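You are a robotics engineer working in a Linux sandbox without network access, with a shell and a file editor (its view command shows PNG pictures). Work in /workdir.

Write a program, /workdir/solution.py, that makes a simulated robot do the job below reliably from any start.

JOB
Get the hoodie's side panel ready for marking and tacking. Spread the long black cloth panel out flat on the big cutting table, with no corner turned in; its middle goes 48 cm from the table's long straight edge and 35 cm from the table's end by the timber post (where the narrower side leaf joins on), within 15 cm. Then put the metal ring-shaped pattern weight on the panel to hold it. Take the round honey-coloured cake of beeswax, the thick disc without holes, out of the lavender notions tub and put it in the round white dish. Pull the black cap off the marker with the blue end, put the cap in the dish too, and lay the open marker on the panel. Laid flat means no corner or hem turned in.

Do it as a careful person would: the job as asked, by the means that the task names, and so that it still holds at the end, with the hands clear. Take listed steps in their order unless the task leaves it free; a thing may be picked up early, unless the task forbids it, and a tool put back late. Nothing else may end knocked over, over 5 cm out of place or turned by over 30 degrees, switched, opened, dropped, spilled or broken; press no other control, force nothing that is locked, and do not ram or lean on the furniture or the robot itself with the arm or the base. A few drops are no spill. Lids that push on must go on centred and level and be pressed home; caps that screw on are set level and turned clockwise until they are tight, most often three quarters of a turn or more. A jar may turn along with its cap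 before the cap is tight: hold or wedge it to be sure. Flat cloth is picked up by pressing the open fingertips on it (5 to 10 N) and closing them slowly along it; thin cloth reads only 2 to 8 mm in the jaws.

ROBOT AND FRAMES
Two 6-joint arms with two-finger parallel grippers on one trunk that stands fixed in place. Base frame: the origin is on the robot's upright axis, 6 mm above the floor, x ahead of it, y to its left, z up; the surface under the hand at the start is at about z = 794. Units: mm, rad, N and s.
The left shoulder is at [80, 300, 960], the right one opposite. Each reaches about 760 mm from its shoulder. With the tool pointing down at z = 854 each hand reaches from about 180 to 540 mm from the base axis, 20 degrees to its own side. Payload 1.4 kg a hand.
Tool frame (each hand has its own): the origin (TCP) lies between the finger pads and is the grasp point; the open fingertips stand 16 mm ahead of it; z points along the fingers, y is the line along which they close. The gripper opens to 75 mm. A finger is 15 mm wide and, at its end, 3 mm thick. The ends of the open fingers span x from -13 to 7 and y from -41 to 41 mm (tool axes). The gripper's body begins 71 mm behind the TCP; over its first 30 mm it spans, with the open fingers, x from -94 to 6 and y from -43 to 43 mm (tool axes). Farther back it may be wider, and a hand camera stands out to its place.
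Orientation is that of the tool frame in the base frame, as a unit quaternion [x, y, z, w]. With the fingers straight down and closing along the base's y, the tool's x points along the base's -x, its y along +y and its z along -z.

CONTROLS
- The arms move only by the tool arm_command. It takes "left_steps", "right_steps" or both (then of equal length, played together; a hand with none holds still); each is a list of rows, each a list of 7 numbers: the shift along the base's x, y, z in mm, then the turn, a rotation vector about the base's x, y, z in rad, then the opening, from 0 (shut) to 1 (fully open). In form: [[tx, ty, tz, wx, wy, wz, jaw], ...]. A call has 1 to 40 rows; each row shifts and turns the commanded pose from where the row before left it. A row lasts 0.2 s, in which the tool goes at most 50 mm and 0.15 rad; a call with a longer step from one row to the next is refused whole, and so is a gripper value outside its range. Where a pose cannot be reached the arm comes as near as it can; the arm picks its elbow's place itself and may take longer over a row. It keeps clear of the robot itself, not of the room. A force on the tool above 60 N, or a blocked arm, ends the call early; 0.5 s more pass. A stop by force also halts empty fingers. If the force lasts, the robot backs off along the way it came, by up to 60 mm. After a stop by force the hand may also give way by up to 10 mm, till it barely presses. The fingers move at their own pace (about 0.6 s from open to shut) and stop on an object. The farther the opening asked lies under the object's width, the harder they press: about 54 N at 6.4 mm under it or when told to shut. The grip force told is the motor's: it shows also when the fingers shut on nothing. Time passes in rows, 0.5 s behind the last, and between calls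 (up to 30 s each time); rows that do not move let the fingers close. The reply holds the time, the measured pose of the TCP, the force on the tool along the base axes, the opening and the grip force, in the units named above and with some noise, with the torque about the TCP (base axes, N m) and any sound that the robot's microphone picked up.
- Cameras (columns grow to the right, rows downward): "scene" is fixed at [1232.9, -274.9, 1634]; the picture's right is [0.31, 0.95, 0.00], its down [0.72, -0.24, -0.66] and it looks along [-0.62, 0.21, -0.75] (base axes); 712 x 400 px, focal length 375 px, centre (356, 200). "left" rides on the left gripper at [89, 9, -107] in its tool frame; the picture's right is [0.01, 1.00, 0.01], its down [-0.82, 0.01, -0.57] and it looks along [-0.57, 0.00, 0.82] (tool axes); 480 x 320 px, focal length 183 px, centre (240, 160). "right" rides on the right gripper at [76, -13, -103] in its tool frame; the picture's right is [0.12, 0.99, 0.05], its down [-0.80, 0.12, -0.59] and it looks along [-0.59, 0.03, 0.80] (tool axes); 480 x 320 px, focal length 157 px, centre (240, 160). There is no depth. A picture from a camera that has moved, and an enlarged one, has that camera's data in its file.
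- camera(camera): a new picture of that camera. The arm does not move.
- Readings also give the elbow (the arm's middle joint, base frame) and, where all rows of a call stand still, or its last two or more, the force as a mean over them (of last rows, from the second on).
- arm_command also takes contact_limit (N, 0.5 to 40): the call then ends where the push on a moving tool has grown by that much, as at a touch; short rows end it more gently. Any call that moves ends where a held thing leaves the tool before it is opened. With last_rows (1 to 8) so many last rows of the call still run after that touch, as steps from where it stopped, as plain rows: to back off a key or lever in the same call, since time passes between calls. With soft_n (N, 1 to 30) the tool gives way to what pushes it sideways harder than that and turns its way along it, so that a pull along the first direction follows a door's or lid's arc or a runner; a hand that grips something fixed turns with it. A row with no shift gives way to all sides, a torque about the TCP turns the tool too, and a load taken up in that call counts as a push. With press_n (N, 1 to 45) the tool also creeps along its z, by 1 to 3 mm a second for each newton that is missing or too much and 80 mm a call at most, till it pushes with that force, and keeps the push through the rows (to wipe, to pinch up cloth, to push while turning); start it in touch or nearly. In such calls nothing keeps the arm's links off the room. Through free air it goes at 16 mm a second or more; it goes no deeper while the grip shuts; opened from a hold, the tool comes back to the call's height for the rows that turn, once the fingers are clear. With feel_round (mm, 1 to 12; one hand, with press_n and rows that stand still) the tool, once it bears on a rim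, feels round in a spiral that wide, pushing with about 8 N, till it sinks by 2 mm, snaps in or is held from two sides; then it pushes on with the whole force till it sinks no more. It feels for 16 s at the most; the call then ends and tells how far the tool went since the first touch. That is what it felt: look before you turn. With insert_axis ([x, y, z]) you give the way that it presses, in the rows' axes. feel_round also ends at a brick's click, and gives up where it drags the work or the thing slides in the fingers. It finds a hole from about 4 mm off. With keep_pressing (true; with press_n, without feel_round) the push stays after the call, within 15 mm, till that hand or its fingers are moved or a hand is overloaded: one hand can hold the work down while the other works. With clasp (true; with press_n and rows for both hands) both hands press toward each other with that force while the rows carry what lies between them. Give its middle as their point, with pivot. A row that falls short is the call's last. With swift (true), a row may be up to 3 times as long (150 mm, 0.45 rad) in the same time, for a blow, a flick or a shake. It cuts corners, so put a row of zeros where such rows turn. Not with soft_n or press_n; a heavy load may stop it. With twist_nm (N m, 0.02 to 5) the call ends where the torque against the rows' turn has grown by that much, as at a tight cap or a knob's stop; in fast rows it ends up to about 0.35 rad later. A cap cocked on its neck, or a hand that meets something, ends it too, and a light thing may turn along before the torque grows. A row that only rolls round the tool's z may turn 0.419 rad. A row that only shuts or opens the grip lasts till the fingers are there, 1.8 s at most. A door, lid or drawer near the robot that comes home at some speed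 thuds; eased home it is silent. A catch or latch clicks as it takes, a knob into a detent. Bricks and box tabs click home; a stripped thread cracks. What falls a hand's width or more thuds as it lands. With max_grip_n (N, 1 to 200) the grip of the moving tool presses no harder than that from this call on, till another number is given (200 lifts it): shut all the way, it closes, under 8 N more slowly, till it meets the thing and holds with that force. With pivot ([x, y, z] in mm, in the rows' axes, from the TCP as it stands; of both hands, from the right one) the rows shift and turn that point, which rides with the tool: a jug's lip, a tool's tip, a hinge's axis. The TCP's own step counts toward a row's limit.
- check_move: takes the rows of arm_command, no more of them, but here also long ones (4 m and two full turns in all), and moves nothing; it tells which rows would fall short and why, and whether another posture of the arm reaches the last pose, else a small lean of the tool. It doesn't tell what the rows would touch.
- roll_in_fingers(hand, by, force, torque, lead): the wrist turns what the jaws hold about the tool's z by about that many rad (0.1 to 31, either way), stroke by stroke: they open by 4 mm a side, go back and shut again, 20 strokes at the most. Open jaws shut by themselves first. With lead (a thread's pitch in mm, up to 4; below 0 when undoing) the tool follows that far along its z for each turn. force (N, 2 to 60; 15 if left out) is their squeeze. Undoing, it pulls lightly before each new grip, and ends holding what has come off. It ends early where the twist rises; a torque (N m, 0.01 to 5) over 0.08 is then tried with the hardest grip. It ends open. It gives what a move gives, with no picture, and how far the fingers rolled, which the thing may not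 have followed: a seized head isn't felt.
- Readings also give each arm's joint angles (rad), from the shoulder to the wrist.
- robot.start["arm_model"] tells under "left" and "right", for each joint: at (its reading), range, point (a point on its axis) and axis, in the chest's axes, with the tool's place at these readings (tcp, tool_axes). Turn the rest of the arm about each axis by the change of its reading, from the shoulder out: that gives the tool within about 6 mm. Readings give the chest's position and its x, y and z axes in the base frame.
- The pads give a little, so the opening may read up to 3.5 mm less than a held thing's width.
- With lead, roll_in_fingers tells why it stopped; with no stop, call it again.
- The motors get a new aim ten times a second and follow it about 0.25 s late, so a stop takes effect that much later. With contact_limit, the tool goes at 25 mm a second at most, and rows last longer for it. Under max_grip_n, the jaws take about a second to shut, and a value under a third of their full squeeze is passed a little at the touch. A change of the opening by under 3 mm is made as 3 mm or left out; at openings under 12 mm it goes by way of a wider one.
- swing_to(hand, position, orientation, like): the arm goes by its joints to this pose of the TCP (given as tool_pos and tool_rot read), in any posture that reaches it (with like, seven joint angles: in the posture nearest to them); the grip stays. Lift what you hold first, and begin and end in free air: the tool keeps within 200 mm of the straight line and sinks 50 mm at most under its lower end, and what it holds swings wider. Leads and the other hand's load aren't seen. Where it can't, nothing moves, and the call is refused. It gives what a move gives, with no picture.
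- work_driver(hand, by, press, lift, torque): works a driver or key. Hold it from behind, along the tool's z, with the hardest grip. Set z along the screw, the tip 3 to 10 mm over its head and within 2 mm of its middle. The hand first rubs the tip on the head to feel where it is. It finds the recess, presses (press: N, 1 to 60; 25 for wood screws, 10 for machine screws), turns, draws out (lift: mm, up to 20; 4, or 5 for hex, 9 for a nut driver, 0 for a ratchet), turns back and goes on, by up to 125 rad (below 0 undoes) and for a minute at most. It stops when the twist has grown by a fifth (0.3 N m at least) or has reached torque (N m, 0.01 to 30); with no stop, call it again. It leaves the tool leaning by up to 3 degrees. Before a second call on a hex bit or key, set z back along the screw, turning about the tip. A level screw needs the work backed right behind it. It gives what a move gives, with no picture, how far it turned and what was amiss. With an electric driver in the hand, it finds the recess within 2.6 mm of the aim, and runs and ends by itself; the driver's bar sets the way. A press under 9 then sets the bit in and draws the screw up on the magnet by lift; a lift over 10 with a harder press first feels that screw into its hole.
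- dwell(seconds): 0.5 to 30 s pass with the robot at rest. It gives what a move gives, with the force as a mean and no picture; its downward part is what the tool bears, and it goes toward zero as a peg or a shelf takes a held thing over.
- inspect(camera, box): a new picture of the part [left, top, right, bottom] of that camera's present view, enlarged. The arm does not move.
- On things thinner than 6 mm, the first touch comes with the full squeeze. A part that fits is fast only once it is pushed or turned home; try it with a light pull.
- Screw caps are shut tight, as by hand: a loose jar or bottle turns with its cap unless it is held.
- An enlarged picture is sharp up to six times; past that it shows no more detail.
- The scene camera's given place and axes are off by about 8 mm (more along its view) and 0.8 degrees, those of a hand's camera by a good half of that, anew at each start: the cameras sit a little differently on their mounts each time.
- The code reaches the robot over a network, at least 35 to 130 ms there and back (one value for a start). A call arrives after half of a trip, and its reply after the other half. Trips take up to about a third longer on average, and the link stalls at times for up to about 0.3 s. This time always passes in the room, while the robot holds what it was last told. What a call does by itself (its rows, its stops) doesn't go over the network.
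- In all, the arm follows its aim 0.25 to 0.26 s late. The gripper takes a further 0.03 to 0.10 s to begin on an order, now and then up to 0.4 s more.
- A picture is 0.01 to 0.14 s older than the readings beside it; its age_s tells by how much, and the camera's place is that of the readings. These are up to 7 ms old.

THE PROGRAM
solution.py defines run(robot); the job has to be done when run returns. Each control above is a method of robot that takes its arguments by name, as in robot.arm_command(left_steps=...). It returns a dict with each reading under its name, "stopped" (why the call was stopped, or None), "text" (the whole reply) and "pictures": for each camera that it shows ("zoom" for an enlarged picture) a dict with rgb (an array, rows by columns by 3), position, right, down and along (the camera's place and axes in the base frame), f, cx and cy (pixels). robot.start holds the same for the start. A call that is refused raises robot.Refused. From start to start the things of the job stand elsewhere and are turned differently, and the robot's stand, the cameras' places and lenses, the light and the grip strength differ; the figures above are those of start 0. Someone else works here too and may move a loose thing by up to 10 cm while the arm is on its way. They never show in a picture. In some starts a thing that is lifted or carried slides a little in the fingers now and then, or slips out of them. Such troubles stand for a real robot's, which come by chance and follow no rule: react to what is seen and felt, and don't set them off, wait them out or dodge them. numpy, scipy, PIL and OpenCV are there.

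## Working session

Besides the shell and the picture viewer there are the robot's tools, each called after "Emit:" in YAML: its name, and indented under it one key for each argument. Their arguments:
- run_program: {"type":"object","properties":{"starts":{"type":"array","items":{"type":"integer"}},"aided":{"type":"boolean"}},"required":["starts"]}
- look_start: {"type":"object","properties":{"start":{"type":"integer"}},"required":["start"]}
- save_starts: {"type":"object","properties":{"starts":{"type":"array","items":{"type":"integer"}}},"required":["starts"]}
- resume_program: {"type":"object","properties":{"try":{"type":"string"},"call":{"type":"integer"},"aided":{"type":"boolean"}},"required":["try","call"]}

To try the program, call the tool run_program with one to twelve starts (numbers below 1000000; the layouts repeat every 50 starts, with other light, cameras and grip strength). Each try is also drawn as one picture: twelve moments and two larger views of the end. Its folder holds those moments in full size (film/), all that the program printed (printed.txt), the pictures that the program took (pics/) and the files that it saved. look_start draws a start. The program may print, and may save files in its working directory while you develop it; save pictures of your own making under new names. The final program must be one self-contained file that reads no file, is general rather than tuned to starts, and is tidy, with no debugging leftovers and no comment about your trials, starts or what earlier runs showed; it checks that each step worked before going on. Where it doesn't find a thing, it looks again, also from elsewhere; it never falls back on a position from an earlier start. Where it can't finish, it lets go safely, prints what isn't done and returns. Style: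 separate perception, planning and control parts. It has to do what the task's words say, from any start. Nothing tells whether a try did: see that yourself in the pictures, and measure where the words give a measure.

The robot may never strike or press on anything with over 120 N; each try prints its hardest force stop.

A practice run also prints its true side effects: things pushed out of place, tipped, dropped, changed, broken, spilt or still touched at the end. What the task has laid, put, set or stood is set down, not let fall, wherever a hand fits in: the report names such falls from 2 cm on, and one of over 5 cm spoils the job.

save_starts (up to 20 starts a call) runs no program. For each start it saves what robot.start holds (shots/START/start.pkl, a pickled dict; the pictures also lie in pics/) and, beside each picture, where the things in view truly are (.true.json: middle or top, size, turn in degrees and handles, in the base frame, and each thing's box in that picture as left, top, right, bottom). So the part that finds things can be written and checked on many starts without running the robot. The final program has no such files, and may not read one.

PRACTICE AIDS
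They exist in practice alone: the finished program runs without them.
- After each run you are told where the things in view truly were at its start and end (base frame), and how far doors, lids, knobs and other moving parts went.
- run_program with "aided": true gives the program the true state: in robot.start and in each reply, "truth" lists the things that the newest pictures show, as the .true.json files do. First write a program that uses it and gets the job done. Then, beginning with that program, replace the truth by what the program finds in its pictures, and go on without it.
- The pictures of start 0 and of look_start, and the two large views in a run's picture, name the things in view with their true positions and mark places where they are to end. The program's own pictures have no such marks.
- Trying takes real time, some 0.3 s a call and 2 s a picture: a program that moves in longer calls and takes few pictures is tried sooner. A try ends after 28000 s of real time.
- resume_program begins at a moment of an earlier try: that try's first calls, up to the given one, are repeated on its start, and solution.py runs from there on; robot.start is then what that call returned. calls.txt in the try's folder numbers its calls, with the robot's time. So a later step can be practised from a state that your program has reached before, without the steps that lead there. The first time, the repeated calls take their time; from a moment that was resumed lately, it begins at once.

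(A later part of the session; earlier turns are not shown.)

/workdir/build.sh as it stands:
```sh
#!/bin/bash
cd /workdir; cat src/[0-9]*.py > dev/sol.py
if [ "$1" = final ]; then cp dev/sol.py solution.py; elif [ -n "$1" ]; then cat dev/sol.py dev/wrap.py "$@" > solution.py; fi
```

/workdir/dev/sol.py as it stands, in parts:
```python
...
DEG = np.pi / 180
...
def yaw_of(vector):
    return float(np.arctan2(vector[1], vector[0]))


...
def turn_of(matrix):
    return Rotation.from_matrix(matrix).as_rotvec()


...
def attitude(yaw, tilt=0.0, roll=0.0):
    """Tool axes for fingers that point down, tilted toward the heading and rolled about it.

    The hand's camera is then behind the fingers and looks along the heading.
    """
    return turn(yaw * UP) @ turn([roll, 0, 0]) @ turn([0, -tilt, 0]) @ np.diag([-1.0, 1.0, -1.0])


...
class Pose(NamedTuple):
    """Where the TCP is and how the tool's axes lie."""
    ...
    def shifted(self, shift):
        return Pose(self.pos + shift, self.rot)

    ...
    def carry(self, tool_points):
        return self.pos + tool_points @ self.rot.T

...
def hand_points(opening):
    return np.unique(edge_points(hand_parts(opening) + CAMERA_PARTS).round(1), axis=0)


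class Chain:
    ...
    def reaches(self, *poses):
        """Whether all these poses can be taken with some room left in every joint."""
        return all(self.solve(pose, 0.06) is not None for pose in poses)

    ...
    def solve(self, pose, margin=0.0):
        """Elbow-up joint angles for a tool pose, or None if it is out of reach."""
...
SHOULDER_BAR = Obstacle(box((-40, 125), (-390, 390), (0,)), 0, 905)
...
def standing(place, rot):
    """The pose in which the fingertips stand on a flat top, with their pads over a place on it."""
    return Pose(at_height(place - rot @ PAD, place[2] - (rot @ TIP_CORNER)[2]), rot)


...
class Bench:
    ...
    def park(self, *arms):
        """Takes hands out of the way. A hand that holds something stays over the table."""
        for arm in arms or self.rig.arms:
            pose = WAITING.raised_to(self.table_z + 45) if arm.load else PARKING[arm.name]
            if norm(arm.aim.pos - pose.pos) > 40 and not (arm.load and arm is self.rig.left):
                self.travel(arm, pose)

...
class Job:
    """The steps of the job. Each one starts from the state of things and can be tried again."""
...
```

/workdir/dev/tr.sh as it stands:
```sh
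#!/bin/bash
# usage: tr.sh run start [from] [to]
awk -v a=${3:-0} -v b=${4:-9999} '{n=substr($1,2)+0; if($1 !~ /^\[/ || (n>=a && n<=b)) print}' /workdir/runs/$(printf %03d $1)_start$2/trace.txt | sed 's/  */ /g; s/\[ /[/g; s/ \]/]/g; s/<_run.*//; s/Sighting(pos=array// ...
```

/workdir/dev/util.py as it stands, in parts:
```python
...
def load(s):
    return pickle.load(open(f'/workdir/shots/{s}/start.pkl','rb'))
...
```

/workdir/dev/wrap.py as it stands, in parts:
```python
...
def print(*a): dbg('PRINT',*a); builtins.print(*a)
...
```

Emit:
run_program:
  starts: [113,101]
  aided: true

```text
start 113: the program ran to its end; ended at 226 s after 168 calls; force stops 0; side effects: pattern weight lies mostly off the cloth; marker blue lies mostly off the cloth; picture: runs/019_start113/film.png
truly, at the start (base frame, mm): black side panel middle [447.0, -431.0, 795.0], its own corners [[280.0, -366.0, 795.0], [275.0, -478.0, 795.0], [612.0, -490.0, 795.0], [617.0, -378.0, 795.0]], 100% lying open; left end of the cutting table top [695.0, -193.0, 793.0], turned -91.0 degrees; pattern weight middle [280.0, -150.0, 797.0], turned 78.0 degrees; cake of beeswax middle [430.0, 62.0, 805.0], turned -72.0 degrees; sorting dish top [400.0, -96.0, 800.0], turned -102.0 degrees; fabric marker middle [301.0, -297.0, 801.0], turned -90.0 degrees; spool of thread middle [324.0, 240.0, 822.0], turned -93.0 degrees; thread cone middle [344.0, 186.0, 842.0], turned -93.0 degrees; spool of thread middle [388.0, 284.0, 822.0], turned -93.0 degrees; spool of thread middle [373.0, 246.0, 822.0], turned -93.0 degrees; thread cone middle [437.0, 252.0, 842.0], turned -93.0 degrees; spool of thread middle [447.0, 298.0, 822.0], turned -93.0 degrees; marker cap middle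 [246.0, -296.0, 801.0], turned -90.0 degrees; spare button middle [286.0, 167.0, 799.0], turned -93.0 degrees; sorting dish middle [400.0, -96.0, 812.0], turned -102.0 degrees; thimble middle [319.0, 139.0, 808.0], turned -93.0 degrees
truly, at the end (base frame, mm): black side panel middle [390.0, -451.0, 795.0], its own corners [[242.0, -353.0, 795.0], [220.0, -463.0, 795.0], [526.0, -551.0, 795.0], [567.0, -447.0, 795.0]], 100% lying open; left end of the cutting table top [695.0, -193.0, 793.0], turned -91.0 degrees; pattern weight middle [280.0, -150.0, 797.0], turned 78.0 degrees; cake of beeswax middle [430.0, 62.0, 805.0], turned -72.0 degrees; sorting dish top [400.0, -96.0, 800.0], turned -102.0 degrees; fabric marker middle [301.0, -297.0, 801.0], turned -90.0 degrees; marker cap middle [246.0, -296.0, 801.0], turned -90.0 degrees; spool of thread middle [388.0, 284.0, 822.0], turned -93.0 degrees; spool of thread middle [324.0, 240.0, 822.0], turned -93.0 degrees; spool of thread middle [373.0, 246.0, 822.0], turned -93.0 degrees; spool of thread middle [447.0, 298.0, 822.0], turned -93.0 degrees; thread cone middle [437.0, 252.0, 842.0], turned -93.0 degrees; sorting dish middle [400.0, -96.0, 812.0], turned -102.0 degrees; thread cone middle [344.0, 186.0, 842.0], turned -93.0 degrees; spare button middle [286.0, 167.0, 799.0], turned -93.0 degrees; reel of ribbon middle [503.0, 275.0, 804.0], turned -93.0 degrees

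start 101: the program ran to its end; ended at 189 s after 141 calls; force stops 0; side effects: gusset is still touched; pattern weight lies mostly off the cloth; marker blue lies mostly off the cloth; picture: runs/019_start101/film.png
truly, at the start (base frame, mm): black side panel middle [446.0, -496.0, 795.0], its own corners [[284.0, -420.0, 795.0], [271.0, -531.0, 795.0], [606.0, -565.0, 795.0], [619.0, -454.0, 795.0]], 100% lying open; left end of the cutting table top [710.0, -275.0, 794.0], turned -94.0 degrees; pattern weight middle [270.0, -174.0, 798.0], turned -91.0 degrees; cake of beeswax middle [467.0, -7.0, 806.0], turned -75.0 degrees; sorting dish top [416.0, -164.0, 801.0], turned -101.0 degrees; fabric marker middle [292.0, -359.0, 801.0], turned -86.0 degrees; spool of thread middle [372.0, 177.0, 823.0], turned -96.0 degrees; marker cap middle [237.0, -362.0, 801.0], turned -86.0 degrees; spool of thread middle [439.0, 217.0, 823.0], turned -96.0 degrees; spool of thread middle [422.0, 180.0, 823.0], turned -96.0 degrees; thread cone middle [388.0, 122.0, 843.0], turned -96.0 degrees; sorting dish middle [416.0, -164.0, 812.0], turned -101.0 degrees; thread cone middle [485.0, 182.0, 843.0], turned -96.0 degrees; spool of thread middle [498.0, 228.0, 823.0], turned -96.0 degrees; spare button middle [329.0, 106.0, 799.0], turned -96.0 degrees; thimble middle [361.0, 76.0, 808.0], turned -96.0 degrees
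truly, at the end (base frame, mm): black side panel middle [467.0, -362.0, 795.0], its own corners [[293.0, -326.0, 795.0], [305.0, -436.0, 795.0], [639.0, -392.0, 795.0], [626.0, -281.0, 795.0]], 100% lying open; left end of the cutting table top [710.0, -275.0, 794.0], turned -94.0 degrees; pattern weight middle [270.0, -174.0, 798.0], turned -91.0 degrees; cake of beeswax middle [467.0, -7.0, 806.0], turned -75.0 degrees; sorting dish top [416.0, -164.0, 801.0], turned -101.0 degrees; fabric marker middle [275.0, -322.0, 801.0], turned -82.0 degrees; marker cap middle [221.0, -328.0, 801.0], turned -82.0 degrees; sorting dish middle [416.0, -164.0, 812.0], turned -101.0 degrees; chalk pencil middle [439.0, -32.0, 803.0], turned 86.0 degrees; spool of thread middle [439.0, 217.0, 823.0], turned -96.0 degrees; spool of thread middle [372.0, 177.0, 823.0], turned -96.0 degrees; big purple bead middle [422.0, -12.0, 806.0], turned -96.0 degrees; spool of thread middle [422.0, 180.0, 823.0], turned -96.0 degrees; spool of thread middle [498.0, 228.0, 823.0], turned -96.0 degrees; ribbed plastic tag middle [394.0, 33.0, 800.0], turned -121.0 degrees; thread cone middle [485.0, 182.0, 843.0], turned -96.0 degrees
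CRASH _short)
    ~~~~^^^^^^^^^^^^^^^^^^^^^^^^^^
  File "solution.py", line 1080, in need
    raise Trouble(trouble)
<run_path>.Trouble: an arm fell short of its aim
```

```bash
cd /workdir && grep -h RES runs/019_start113/trace.txt | cut -d' ' -f3-; echo; grep -h RES runs/019_start101/trace.txt| cut -d' ' -f3-; W=175 dev/tr.sh 18 117 150 159 | grep -v park; grep TEXT runs/018_start117/trace.txt | cut -c1-200
```

```text
100 0 [  1. 337. 337.] [  1. 337. 337.]
0 180 [  1.  336.3 336.3] [  1.  337.4 335.4]
-40 0 [  1.  336.7 326.7] [  1.  337.6 327.6]
80 180 [  1.  333.3 322.2] [  1.  338.3 331.3]
-120 0 [ 23.  293.5 266. ] [ 28.  300.3 273.1]
120 0 [  1.  337.8 336.7] [  2.  336.7 336.7]
-120 180 [  1.  337.3 336.3] [  2.  337.2 337.2]
-40 135 [  6.  338.1 331. ] [  6.  338.1 332. ]
25 -45 [  2.  325.5 336.7] [  2.  325.7 336.7]
-12 135 [  6.  338.1 325.4] [  7.  337.7 327. ]
0 -45 [  2.  324.3 337. ] [  3.  329.  336.3]
0 90 [  4.  338.6 325. ] [  5.  339.2 326.8]
0 -90 [  2.  322.3 336.9] [  3.  330.6 336.6]
15 135 [  7.  339.  318.1] [  8.  338.3 318.4]

100 0 [  1. 337. 337.] [  2.  336.9 338. ]
0 180 [  2.  337.2 337.2] [  2.  337.1 337.1]
-40 0 [  2.  336.3 336.3] [  2.  337.3 337.2]
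80 180 [  1.  336.6 336.7] [  2.  336.7 336.7]
-120 0 [  2.  335.8 334.7] [  2.  336.9 336.9]
-40 135 [  2.  329.5 335.9] [  2.  331.4 336.7]
25 -45 [  2.  335.3 337.3] [  2.  336.1 337.1]
-12 135 [  3.  335.1 335.2] [  2.  335.1 336.2]
0 -45 [  2. 335. 337.] [  2. 336. 338.]
0 90 [ 20.  338.2 323.2] [  2.  335.6 336.6]
120 0 [  2.  337.5 335.5] [  2.  336.8 336.6]
[150] t=203 l n=4 [359.9 -179.1 939.6] lag [-1.4 -0.8 -7.] [0.9 1.1 -0.5] o 15.0 line<pull_cap<attempt
[152] find_dish ([441.1, -229.6, 842.1])
[153] t=212 l n=19 [429.3 -196. 895.8] lag [0.9 0.8 2.6] [-0.6 0.3 -0.4] o 15.0 travel<put_in_dish<move_cap<attempt
[154] rim 0.3935854469320576 [8.4 -16.1 10.9] [0.6 -2.]
[155] t=214 l n=3 [430.1 -202.8 865.9] lag [1.2 1.2 7.5] [-0.4 0.1 -0.3] o 15.0 move<touch_down<set_down<put_in_dish<move_cap<atte
[156] t=215 l n=3 [432.1 -207.5 853.1] lag [1.8 -0.7 11.5] [-0.6 -0.4 -0.3] o 15.0 move<touch_down<set_down<put_in_dish<move_cap<atte
[157] t=216 l n=2 [437.3 -213.8 844.7] lag [1.2 0.1 8.1] [-0.8 -0.4 -0.3] o 15.0 line<sink<touch_down<set_down<put_in_dish<move_cap
[158] TEXT ['left hand out of reach, approached as far as the arm can: row 1 (row 1: the arm is stretched; short by 3.0 mm and 0.0 rad)']
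[158] t=217 l n=2 [437.8 -214.7 844.1] lag [0. 0. 0.] [0. 0. 0.] o 15.0 line<sink<touch_down<set_down<put_in_dish<move_cap
[158] PRINT putting the cap in the dish: an arm fell short of its aim
[149] TEXT ['heard: pop']
[158] TEXT ['left hand out of reach, approached as far as the arm can: row 1 (row 1: the arm is stretched; short by 3.0 mm and 0.0 rad)']
[172] TEXT ['left hand out of reach, approached as far as the arm can: row 1 (row 1: the arm is stretched; short by 7.0 mm and 0.017 rad)']
[190] TEXT ["left hand out of reach, approached as far as the arm can: row 1 (row 1: the arm can't take that pose from this posture; short by 0.0 mm and 0.07 rad)"]
```

```bash
cd /workdir && cat > dev/x_self.py <<'E'
import re
def main(robot):
    job=Job(robot); b=job.bench; arm=job.right; rng=np.random.default_rng(0); res=[]
    b.park(job.left)
    while len(res)<500:
        p=np.array([rng.uniform(200,330),rng.uniform(-450,-60),rng.uniform(770,800)]); yaw=yaw_of(p-arm.chain.foot)+rng.uniform(-90,90)*DEG; tilt=rng.uniform(8,40)*DEG
        q=standing(p,attitude(yaw,tilt))
        if not arm.chain.reaches(q): continue
        w=[arm.aim,q.shifted([60,0,60]),q]
        st=[[*map(float,[*(y.pos-x.pos),*turn_of(y.rot@x.rot.T),1])] for x,y in zip(w,w[1:])]
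        res.append((q.pos,q.rot,arm.chain.solve(q),robot._r.check_move(right_steps=st)['text']))
    pickle.dump(res,open('self.pkl','wb'))
E
./build.sh dev/x_self.py; python - <<'E'
import pickle,glob,numpy as np
free=[];cont=[]
for d in glob.glob('/workdir/runs/01[789]*'):
    L=pickle.load(open(d+'/log.pkl','rb'))
    for i,(t,r) in enumerate(L):
        if t.startswith('line<sink') and 'left_tool_pos' in L[i-1][1]:
            h='left' if 'left_steps' in r['kw'] else 'right'
            dz=L[i-1][1][h+'_tool_pos'][2]-r[h+'_tool_pos'][2]
            (free if dz>4 else cont).append(r[h+'_wrist_force'][2])
print(len(free),np.percentile(free,[1,50,90,99,100]),len(cont),np.percentile(cont,[1,50,90,99,100]))
E
```

```text
189 [-0.86  1.9   3.    4.82  7.1 ] 427 [-0.2    3.8    8.9   36.192 48.   ]
```

Emit:
run_program:
  starts: [101]
  aided: true

```text
start 101: the program ran to its end; ended at 28 s after 501 calls; force stops 0; side effects: pattern weight lies mostly off the cloth; marker blue lies mostly off the cloth; picture: runs/020_start101/film.png
truly, at the start (base frame, mm): black side panel middle [446.0, -496.0, 795.0], its own corners [[284.0, -420.0, 795.0], [271.0, -531.0, 795.0], [606.0, -565.0, 795.0], [619.0, -454.0, 795.0]], 100% lying open; left end of the cutting table top [710.0, -275.0, 794.0], turned -94.0 degrees; pattern weight middle [270.0, -174.0, 798.0], turned -91.0 degrees; cake of beeswax middle [467.0, -7.0, 806.0], turned -75.0 degrees; sorting dish top [416.0, -164.0, 801.0], turned -101.0 degrees; fabric marker middle [292.0, -359.0, 801.0], turned -86.0 degrees; spool of thread middle [372.0, 177.0, 823.0], turned -96.0 degrees; marker cap middle [237.0, -362.0, 801.0], turned -86.0 degrees; spool of thread middle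 [439.0, 217.0, 823.0], turned -96.0 degrees; spool of thread middle [422.0, 180.0, 823.0], turned -96.0 degrees; thread cone middle [388.0, 122.0, 843.0], turned -96.0 degrees; sorting dish middle [416.0, -164.0, 812.0], turned -101.0 degrees; thread cone middle [485.0, 182.0, 843.0], turned -96.0 degrees; spool of thread middle [498.0, 228.0, 823.0], turned -96.0 degrees; spare button middle [329.0, 106.0, 799.0], turned -96.0 degrees; thimble middle [361.0, 76.0, 808.0], turned -96.0 degrees
truly, at the end (base frame, mm): black side panel middle [446.0, -496.0, 795.0], its own corners [[284.0, -420.0, 795.0], [271.0, -531.0, 795.0], [606.0, -565.0, 795.0], [619.0, -454.0, 795.0]], 100% lying open; left end of the cutting table top [710.0, -275.0, 794.0], turned -94.0 degrees; pattern weight middle [270.0, -174.0, 798.0], turned -91.0 degrees; cake of beeswax middle [467.0, -7.0, 806.0], turned -75.0 degrees; sorting dish top [416.0, -164.0, 801.0], turned -101.0 degrees; fabric marker middle [292.0, -359.0, 801.0], turned -86.0 degrees; marker cap middle [237.0, -362.0, 801.0], turned -86.0 degrees; sorting dish middle [416.0, -164.0, 812.0], turned -101.0 degrees; chalk pencil middle [439.0, -32.0, 803.0], turned 86.0 degrees; spool of thread middle [439.0, 217.0, 823.0], turned -96.0 degrees; big purple bead middle [422.0, -12.0, 806.0], turned -96.0 degrees; spool of thread middle [372.0, 177.0, 823.0], turned -96.0 degrees; spool of thread middle [422.0, 180.0, 823.0], turned -96.0 degrees; spool of thread middle [498.0, 228.0, 823.0], turned -96.0 degrees; ribbed plastic tag middle [394.0, 33.0, 800.0], turned -121.0 degrees; thread cone middle [485.0, 182.0, 843.0], turned -96.0 degrees
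```

```bash
cd /workdir/dev && python - <<'E'
from calls import *
import collections,re
R=pickle.load(open('/workdir/runs/020_start101/self.pkl','rb'))
print(collections.Counter(re.sub(r'[-\d.]+','',r[3])[:70] for r in R))
bad=np.array(["meet" in r[3] for r in R])
gap=np.array([SHOULDER_BAR.gap(Pose(r[0],r[1]).carry(hand_points(75))) for r in R])
cam=np.array([Pose(r[0],r[1]).carry(np.array([76,-13,-103.])) for r in R]); q=np.array([r[2] for r in R])
print('bad gaps',np.sort(gap[bad])[::-1][:25]); print('ok gaps',np.sort(gap[~bad])[:25])
np.set_printoptions(precision=2)
for i in np.argsort(-gap):
    if bad[i] and gap[i]>8: print(round(gap[i]),cam[i].round(),q[i])
E
```

```text
Counter({'every row is in reach': 341, "right hand would fall short: row  (row : the arm would meet the robot'": 159})
bad gaps [37.8 34.5 33.7 32.  31.4 31.3 30.7 30.6 30.1 29.5 29.2 28.8 28.6 28.3 28.1 27.4 27.2 26.4 25.6 25.4 24.1 24.  24.  23.4 23.2]
ok gaps [-42.8 -37.5 -31.9 -28.1 -26.8 -25.  -24.4 -24.1 -24.  -23.9 -23.2 -22.9 -22.6 -21.8 -21.8 -21.3 -19.5 -18.4 -17.6 -17.1 -16.8 -16.4 -15.8 -15.5 -15.5]
38 [ 192. -291.  833.] [-0.3  -0.13  2.84  0.09  2.09  0.96]
35 [ 224. -205.  866.] [ 0.87  0.17  2.48  0.25  1.41 -0.56]
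34 [ 155. -485.  860.] [-0.64 -0.01  2.66  0.42  1.21 -1.38]
32 [ 210. -321.  878.] [-0.63 -0.09  2.65  0.39  1.86  0.98]
31 [ 204. -217.  850.] [ 0.76 -0.08  2.74 -0.1   1.28 -0.41]
31 [ 184. -164.  888.] [ 0.31 -0.19  2.67  0.68  1.92  1.63]
31 [ 215. -207.  857.] [ 0.18 -0.1   2.66  0.75  2.16  1.87]
31 [ 228. -355.  849.] [ 0.04 -0.19  2.76  0.52  0.95 -1.49]
30 [ 210. -338.  891.] [-0.78 -0.01  2.59  0.45  1.72  0.94]
30 [ 221. -289.  881.] [ 0.64 -0.01  2.64  0.38  1.44 -0.83]
29 [ 232. -380.  872.] [ 0.15 -0.12  2.77  0.47  1.35 -1.44]
29 [ 175. -438.  856.] [-0.47 -0.06  2.69  0.23  1.18 -0.92]
29 [ 190. -439.  837.] [-0.58  0.1   2.64 -0.11  1.29 -0.46]
28 [ 189. -337.  843.] [-0.39  0.01  2.73 -0.08  1.75  0.33]
28 [ 229. -390.  849.] [-0.18 -0.11  2.72  0.67  0.97 -1.8 ]
27 [ 185. -195.  820.] [0.4  0.01 2.76 0.18 2.24 1.26]
27 [ 195. -317.  857.] [-0.54 -0.16  2.76  0.24  1.98  0.91]
26 [ 193. -163.  836.] [ 0.63  0.07  2.63 -0.05  2.08  0.74]
26 [183. -78. 840.] [0.84 0.24 2.36 0.69 2.22 1.82]
25 [ 329. -153.  876.] [ 0.85  0.31  2.27  0.54  1.38 -1.48]
24 [ 239. -224.  879.] [ 0.81  0.03  2.54  0.34  1.31 -0.82]
24 [ 276. -311.  853.] [-0.38  0.06  2.56  0.69  2.1   1.88]
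24 [ 187. -181.  847.] [0.44 0.   2.65 0.2  2.06 1.01]
23 [ 196. -211.  853.] [ 0.85  0.07  2.62  0.05  1.41 -0.36]
23 [ 174. -287.  879.] [-0.47 -0.16  2.74  0.37  1.76  0.8 ]
23 [ 194. -363.  851.] [-0.18 -0.06  2.74 -0.05  1.38 -0.32]
23 [ 199. -217.  883.] [ 0.88  0.1   2.49  0.34  1.48 -0.41]
22 [ 190. -261.  851.] [ 0.29 -0.09  2.76 -0.1   1.68  0.17]
21 [ 201. -334.  882.] [ 0.45 -0.1   2.74  0.4   1.45 -0.88]
21 [ 185. -387.  847.] [-0.38 -0.04  2.74 -0.1   1.39 -0.28]
19 [ 187. -267.  874.] [-0.44 -0.13  2.77  0.39  1.75  1.05]
19 [ 168. -223.  853.] [-0.01 -0.21  2.85  0.38  1.96  1.25]
19 [ 176. -296.  853.] [-0.29 -0.14  2.79  0.1   1.85  0.6 ]
18 [ 175. -160.  858.] [ 0.4  -0.12  2.74  0.61  1.99  1.79]
17 [ 187. -247.  855.] [-0.06 -0.28  2.8   0.56  2.18  1.45]
16 [180. -83. 829.] [0.82 0.27 2.4  0.41 2.19 1.46]
16 [ 182. -336.  831.] [-0.17 -0.1   2.9  -0.33  1.55 -0.03]
16 [ 192. -404.  833.] [-0.34 -0.    2.77 -0.08  1.19 -0.65]
15 [ 201. -233.  838.] [ 0.09 -0.11  2.75  0.65  2.25  1.79]
15 [ 186. -307.  844.] [ 0.09 -0.2   2.87 -0.21  1.5  -0.08]
14 [178. -87. 841.] [0.81 0.22 2.4  0.42 2.16 1.4 ]
14 [ 227. -306.  901.] [-0.68 -0.15  2.67  0.58  1.73  1.3 ]
14 [ 139. -453.  854.] [-0.64 -0.19  2.79  0.44  1.08 -1.35]
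12 [ 191. -363.  838.] [-0.08 -0.09  2.83 -0.05  1.24 -0.59]
12 [ 171. -177.  851.] [ 0.48 -0.11  2.7   0.4   2.17  1.29]
11 [ 233. -342.  822.] [ 0.06 -0.04  2.79  0.45  0.9  -1.67]
10 [ 164. -416.  884.] [-0.18 -0.26  2.78  0.51  1.33 -1.15]
10 [ 296. -243.  827.] [ 0.44  0.18  2.51  0.63  0.9  -1.85]
9 [ 152. -432.  857.] [-0.63 -0.16  2.75  0.09  1.17 -0.67]
9 [ 156. -224.  904.] [-0.13 -0.27  2.75  0.58  1.69  1.03]
8 [ 183. -324.  840.] [ 0.03 -0.22  2.91 -0.21  1.38 -0.24]
8 [ 174. -146.  857.] [0.67 0.05 2.56 0.2  2.02 0.9 ]
```

```bash
cd /workdir && wc -l src/*.py && cat build.sh && cat src/10_base.py src/20_view.py
```

```text
  273 src/10_base.py
  133 src/20_view.py
  391 src/30_find.py
  269 src/40_plan.py
  235 src/50_control.py
  536 src/60_job.py
 1837 total
#!/bin/bash
cd /workdir; cat src/[0-9]*.py > dev/sol.py
if [ "$1" = final ]; then cp dev/sol.py solution.py; elif [ -n "$1" ]; then cat dev/sol.py dev/wrap.py "$@" > solution.py; fi
"""Gets a hoodie's side panel ready for marking and tacking, with a two-armed robot.

The panel is slid flat to its place and weighted with the ring, the beeswax goes into the dish,
and the marker is uncapped: its cap goes into the dish, the open marker onto the panel.

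Parts: geometry and robot model, perception, planning, control, and the job itself.
Lengths are in mm, angles in rad and forces in N, all in the robot's base frame.
"""
import itertools
from contextlib import suppress
from dataclasses import dataclass, replace
from typing import Callable, NamedTuple

import cv2
import numpy as np
from scipy import ndimage
from scipy.optimize import least_squares
from scipy.spatial.transform import Rotation

DEG = np.pi / 180
UP = np.array([0.0, 0.0, 1.0])

# What the job asks for.
GOAL_FROM_EDGE, GOAL_FROM_END, GOAL_TOLERANCE = 480.0, 350.0, 150.0

# Nominal sizes of the furniture and the things.
TABLE_Z = 794.0
LEAF_WIDTH = 480.0
PANEL_LENGTH, PANEL_WIDTH = 337.0, 112.0
RING_RADIUS, RING_HOLE, RING_HEIGHT = 31.0, 10.5, 8.0
WAX_RADIUS, WAX_TOP_RADIUS, WAX_HEIGHT = 22.0, 20.8, 16.0
DISH_RADIUS, DISH_HEIGHT, DISH_FLOOR = 58.5, 36.0, 7.0
TUB_HEIGHT, TUB_FLOOR = 52.0, 4.0
MARKER_RADIUS, MARKER_LENGTH, CAP_RADIUS, CAP_LENGTH = 7.5, 127.0, 8.0, 38.0
BAND_TO_END, BAND_TO_CAP = 9.0, 90.0      # from the middle of the marker's blue band
BAND_HEIGHT = 12.0                        # of what shows of that band, over the table


# ======================================================================================
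# Geometry and robot model
# ======================================================================================

def norm(vector):
    return float(np.linalg.norm(vector))


def unit(vector):
    return np.asarray(vector, float) / norm(vector)


def flat(vector):
    """The horizontal part of a vector, or of an array of vectors."""
    return np.asarray(vector, float) * [1, 1, 0]


def at_height(point, z):
    return flat(point) + z * UP


def degrees(*angles):
    return np.array(angles, float) * DEG


def heading(yaw):
    return np.array([np.cos(yaw), np.sin(yaw), 0.0])


COMPASS = np.array([heading(yaw) for yaw in np.arange(0, 360, 7.5) * DEG])


def yaw_of(vector):
    return float(np.arctan2(vector[1], vector[0]))


def wrap(angle, period=2 * np.pi):
    return (angle + period / 2) % period - period / 2


def turn(rotation_vector):
    return cv2.Rodrigues(np.asarray(rotation_vector, float))[0]


def turn_of(matrix):
    return Rotation.from_matrix(matrix).as_rotvec()


def angle_about(axis, start, end):
    """The signed angle about a unit axis from one vector to another."""
    return float(np.arctan2(np.linalg.det([axis, start, end]),
                            start @ end - (start @ axis) * (end @ axis)))


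def attitude(yaw, tilt=0.0, roll=0.0):
    """Tool axes for fingers that point down, tilted toward the heading and rolled about it.

    The hand's camera is then behind the fingers and looks along the heading.
    """
    return turn(yaw * UP) @ turn([roll, 0, 0]) @ turn([0, -tilt, 0]) @ np.diag([-1.0, 1.0, -1.0])


def tilt_of(rot):
    return float(np.arccos(-rot[2, 2]))


def backward(pose):
    """The horizontal way from a hand's fingertips toward its camera."""
    return unit(flat(pose.rot[:, 0]))


class Pose(NamedTuple):
    """Where the TCP is and how the tool's axes lie."""
    pos: np.ndarray
    rot: np.ndarray

    @classmethod
    def putting(cls, tool_point, place, rot):
        """The pose in which a point of the tool lies at a place."""
        return cls(place - rot @ tool_point, rot)

    def shifted(self, shift):
        return Pose(self.pos + shift, self.rot)

    def raised_to(self, z):
        return Pose(at_height(self.pos, max(z, self.pos[2])), self.rot)

    def carry(self, tool_points):
        return self.pos + tool_points @ self.rot.T

    def local(self, points):
        return (points - self.pos) @ self.rot

    def line_to(self, end, pace):
        """Poses along the straight way to another pose, at most `pace` apart."""
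        shift, twist = end.pos - self.pos, turn_of(end.rot @ self.rot.T)
        count = int(max(norm(shift) / pace, norm(twist) / 0.12)) + 1
        return [Pose(self.pos + part * shift, turn(part * twist) @ self.rot)
                for part in np.arange(1, count + 1) / count]


def box(xs, ys, zs):
    return np.array(list(itertools.product(xs, ys, zs)), float)


MAX_OPENING = 75.0
FINGERTIP = 16.0                          # how far the fingertips stand ahead of the TCP
# Cross-sections of a finger in the tool frame: z, least x, greatest x, thickness.
FINGER_SECTIONS = ((16, -5, 6, 2.5), (-11, -30, 6, 9), (-34, -52, 6, 17), (-50, -97, 6, 24),
                   (-66, -97, 6, 24))


def finger_parts(opening, side):
    """The convex pieces of one finger (side -1 or 1), as corner points in the tool frame."""
    sections = [box((back, front), (side * opening / 2, side * (opening / 2 + thick)), (z,))
                for z, back, front, thick in FINGER_SECTIONS]
    return [np.vstack(pair) for pair in zip(sections, sections[1:])]


def hand_parts(opening):
    """The convex pieces of a hand without its camera."""
    return [*finger_parts(opening, -1), *finger_parts(opening, 1),
            box((-97, 6), (-46, 46), (-58, -86)), box((-90, -14), (-30, 30), (-86, -135)),
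            box((-120, 0), (-45, 45), (-135, -200))]


CAMERA_PARTS = [box((74, 106), (-24, 24), (-100, -130)), box((-14, 80), (-14, 14), (-116, -130))]
JOINT_STIFFNESS = np.array([80e3, 80e3, 80e3, 10e3, 10e3, 10e3])      # N mm per rad
JOINT_GIVE = 0.46                         # a joint much farther behind its aim counts as blocked


def edge_points(parts, count=5):
    """Points along all edges and diagonals of convex parts."""
    return np.vstack([np.linspace(a, b, count) for part in parts
                      for a, b in itertools.combinations(part, 2)])


def hand_points(opening):
    return np.unique(edge_points(hand_parts(opening) + CAMERA_PARTS).round(1), axis=0)


class Chain:
    """Kinematics of one arm: a yaw joint, three pitch joints, a side joint and a roll joint."""

    def __init__(self, model, chest):
        self.used = [i for i, axis in enumerate(model["axis"]) if np.any(axis)]
        self.rest, self.limits, points, axes = (np.array(model[key], float)[self.used]
                                                for key in ("at", "range", "point", "axis"))
        self.points = points + chest
        self.axes = axes / np.linalg.norm(axes, axis=1, keepdims=True)
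        self.tcp = np.array(model["tcp"]) + chest
        self.tool = Rotation.from_matrix(np.transpose(model["tool_axes"])).as_matrix()
        along = (self.points[4] - self.points[5]) @ self.axes[5]
        self.wrist = self.points[5] + along * self.axes[5]
        self.foot = self.points[0]

    def links(self, joints):
        """The joints' points and axes, the TCP and the tool's axes at these joint angles."""
        rot, shift, points, axes = np.eye(3), np.zeros(3), [], []
        for point, axis, angle in zip(self.points, self.axes, joints - self.rest):
            points.append(rot @ point + shift)
            axes.append(rot @ axis)
            rot = rot @ turn(axis * angle)
            shift = points[-1] - rot @ point
        return np.array(points), np.array(axes), rot @ self.tcp + shift, rot @ self.tool

    def pose(self, joints):
        return Pose(*self.links(joints)[2:])

    def jacobian(self, joints):
        points, axes, tcp, _ = self.links(joints)
        return np.hstack([np.cross(axes, tcp - points), axes]).T

    def reaches(self, *poses):
        """Whether all these poses can be taken with some room left in every joint."""
        return all(self.solve(pose, 0.06) is not None for pose in poses)

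    def within_reach(self, pose):
        """The pose itself, or the nearest reachable one toward the middle of the arm's range."""
        middle = self.foot + 330 * unit(flat(pose.pos - self.foot))
        way = Pose(at_height(middle, min(pose.pos[2], 990)), pose.rot)
        return next((p for p in [pose, *pose.line_to(way, 3)] if self.reaches(p)), None)

    def swing(self, start, end, pace):
        """Poses along the way by the joints from one pose to another; None if out of reach."""
        first, last = self.solve(start), self.solve(end)
        if first is None or last is None:
            return None
        poses = [start]
        count = int(max(norm(last - first) / 0.1, 1.2 * norm(end.pos - start.pos) / pace)) + 1
        for joints in np.linspace(first, last, count + 1)[1:]:
            poses += poses[-1].line_to(self.pose(joints), pace)
        return poses[1:]

    def strength(self, pose, direction):
        """The greatest force with which the hand can push that way from this pose."""
        give = direction @ self.jacobian(self.solve(pose))[:3] / JOINT_STIFFNESS
        return JOINT_GIVE / abs(give).max()

    def pushing(self, pose, force):
        """The pose to ask for, so that the soft joints rest in this pose under this push."""
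        joints = self.solve(pose)
        if joints is None:
            return None
        return self.pose(joints + force @ self.jacobian(joints)[:3] / JOINT_STIFFNESS)

    def solve(self, pose, margin=0.0):
        """Elbow-up joint angles for a tool pose, or None if it is out of reach."""
        pos, rot = pose
        _, shoulder, elbow, forearm_end = self.points[:4]
        yaw_axis, pitch_axis, _, _, side_axis, roll_axis = self.axes
        wrist = pos + rot @ self.tool.T @ (self.wrist - self.tcp)
        yaw = angle_about(yaw_axis, self.wrist - self.foot, wrist - self.foot)
        undo = turn(-yaw * yaw_axis)
        wrist, change = self.foot + undo @ (wrist - self.foot), undo @ rot @ self.tool.T

        side_at_rest = angle_about(side_axis, pitch_axis, roll_axis)
        spread = np.arccos(np.clip(pitch_axis @ change @ roll_axis, -1, 1))
        side = np.copysign(spread, side_at_rest) - side_at_rest
        swung = turn(side * side_axis)
        pitch = angle_about(pitch_axis, swung @ roll_axis, change @ roll_axis)
        pitched = turn(pitch * pitch_axis)
        roll = angle_about(roll_axis, side_axis, swung.T @ pitched.T @ change @ side_axis)

        span = wrist - pitched @ (self.wrist - forearm_end) - shoulder
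        upper, fore = elbow - shoulder, forearm_end - elbow
        cosine = (span @ span - upper @ upper - fore @ fore) / (2 * norm(upper) * norm(fore))
        if abs(cosine) > np.cos(5 * margin):
            return None
        bend = np.arccos(cosine) - angle_about(pitch_axis, upper, fore)
        lift = angle_about(pitch_axis, upper + turn(bend * pitch_axis) @ fore, span)
        joints = self.rest + [yaw, lift, bend, pitch - lift - bend, side, roll]
        inside = (joints > self.limits[:, 0] + margin) & (joints < self.limits[:, 1] - margin)
        return joints if inside.all() else None


# ======================================================================================
# Perception: cameras and plan views
# ======================================================================================

@dataclass
class View:
    """A picture with its camera; `hidden` marks the pixels that the robot itself covers."""
    rgb: np.ndarray
    origin: np.ndarray
    axes: np.ndarray                      # columns: right, down, along
    focal: float
    centre: np.ndarray
    hidden: np.ndarray

    @classmethod
    def of(cls, picture):
        rgb = np.asarray(picture["rgb"], np.float32)
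        axes = np.column_stack([picture[key] for key in ("right", "down", "along")])
        return cls(rgb, np.array(picture["position"], float), axes, picture["f"],
                   np.array([picture["cx"], picture["cy"]]) - 0.5,
                   np.zeros(rgb.shape[:2], np.uint8))

    def moved(self, pivot, rotation, shift):
        """The same picture, with its camera turned about a pivot and shifted."""
        return replace(self, origin=pivot + rotation @ (self.origin - pivot) + shift,
                       axes=rotation @ self.axes)

    def depth(self, points):
        return (points - self.origin) @ self.axes[:, 2]

    def project(self, points):
        local = (points - self.origin) @ self.axes
        return self.centre + self.focal * local[..., :2] / np.maximum(local[..., 2:], 1.0)

    def on_plane(self, pixels, z):
        """Where the rays through these pixels meet the horizontal plane at height z."""
        rays = (pixels - self.centre) / self.focal @ self.axes[:, :2].T + self.axes[:, 2]
        return self.origin + rays * ((z - self.origin[2]) / rays[..., 2])[..., None]

    def hide(self, parts, margin):
        """Marks convex parts as covering the picture, with a margin in mm around them."""
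        for part in parts:
            ahead = part[self.depth(part) > 8]
            if len(ahead) >= 3:
                outline = cv2.convexHull(self.project(ahead).astype(np.int32))
                pad = margin * self.focal / self.depth(ahead).max()
                cv2.fillConvexPoly(self.hidden, outline, 1)
                cv2.polylines(self.hidden, [outline], True, 1, int(min(2 * pad + 1, 200)))


class Plan:
    """A view redrawn from straight above; it is true to scale for things at its height.

    Rows run along the heading `yaw`, columns to the left of it. Colours are relative to the
    table's white.
    """

    def __init__(self, view, middle, half_size, step, yaw=0.0):
        self.step = step
        self.axes = np.array([heading(yaw), heading(yaw + np.pi / 2)])
        half_size = np.broadcast_to(half_size, 2)
        self.corner = np.asarray(middle, float) - half_size @ self.axes
        self.points = self.world(np.stack(np.indices((2 * half_size / step).astype(int) + 1), -1))
        pixels = np.clip(view.project(self.points), -9, 9999).astype(np.float32)
        blur = 0.35 * step * view.focal / max(norm(middle - view.origin), 1.0)
        rgb = cv2.remap(cv2.GaussianBlur(view.rgb, (0, 0), blur), pixels, None, cv2.INTER_LINEAR,
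                        borderMode=cv2.BORDER_REPLICATE)
        covered = cv2.remap(view.hidden, pixels, None, cv2.INTER_NEAREST, borderValue=1)
        self.seen = (covered == 0) & (view.depth(self.points) > 10)
        sample = rgb[self.seen] if self.seen.any() else rgb.reshape(-1, 3)
        paleness = sample.min(axis=1)
        white = np.median(sample[paleness >= np.percentile(paleness, 75)], axis=0)
        self.rgb = (rgb + 4) / (white + 4)
        self.grey = self.rgb.mean(axis=2)

    def world(self, cells):
        return self.corner + self.step * np.asarray(cells, float) @ self.axes

    def cells(self, points):
        return (points - self.corner) @ self.axes.T / self.step

    def sample(self, layer, points):
        """A layer's values under points in the base frame."""
        cells = np.moveaxis(self.cells(np.atleast_2d(points)), -1, 0)
        return ndimage.map_coordinates(np.asarray(layer, float), cells, order=1, mode="nearest")

    def fill(self, points):
        """The cells within the convex outline of points in the base frame."""
        mask = np.zeros(self.seen.shape, np.uint8)
        corners = self.cells(points)[:, ::-1].round().astype(np.int32)
        return cv2.fillConvexPoly(mask, cv2.convexHull(corners), 1) > 0

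    def smooth(self, layer, size):
        return cv2.GaussianBlur(layer.astype(np.float32), (0, 0), size / self.step)

    def disc(self, radius):
        width = 2 * int(round(radius / self.step)) + 1
        return cv2.getStructuringElement(cv2.MORPH_ELLIPSE, (width, width))

    def morph(self, mask, operation, radius):
        return cv2.morphologyEx(mask.astype(np.uint8), operation, self.disc(radius)) > 0

    def tint(self, first, second):
        """The log ratio of two colour channels, damped in the dark."""
        rgb = self.smooth(self.rgb, 1.0) + 0.03
        return np.log(rgb[..., first] / rgb[..., second])

    def blobs(self, mask, least_area):
        """The mask's connected parts of at least this area, the largest first."""
        count, labels, stats, _ = cv2.connectedComponentsWithStats(mask.astype(np.uint8))
        areas = stats[:, cv2.CC_STAT_AREA] * self.step ** 2
        return [labels == i for i in sorted(range(1, count), key=lambda i: -areas[i])
                if areas[i] >= least_area]

    def outline(self, mask):
        contours, _ = cv2.findContours(mask.astype(np.uint8), cv2.RETR_EXTERNAL,
                                       cv2.CHAIN_APPROX_NONE)
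        return self.world(max(contours, key=len)[:, 0, ::-1])

    def edge_field(self):
        """Edges as complex numbers: twice the angle of their normal, and a strength up to 1.

        Whether an edge runs from dark to bright or the other way makes no difference.
        """
        image = self.smooth(np.log(self.rgb + 0.1), max(0.8, 0.6 * self.step))
        along, across = np.gradient(image, self.step, axis=(0, 1))
        field = ((along + 1j * across) ** 2).mean(axis=2)
        power = (along ** 2 + across ** 2).mean(axis=2)
        clear = self.morph(self.seen, cv2.MORPH_ERODE, 2 * self.step)
        noise = 6 * np.percentile(power[clear], 30) if clear.any() else 1.0
        return clear * field / (power + noise + 0.006 ** 2)
```

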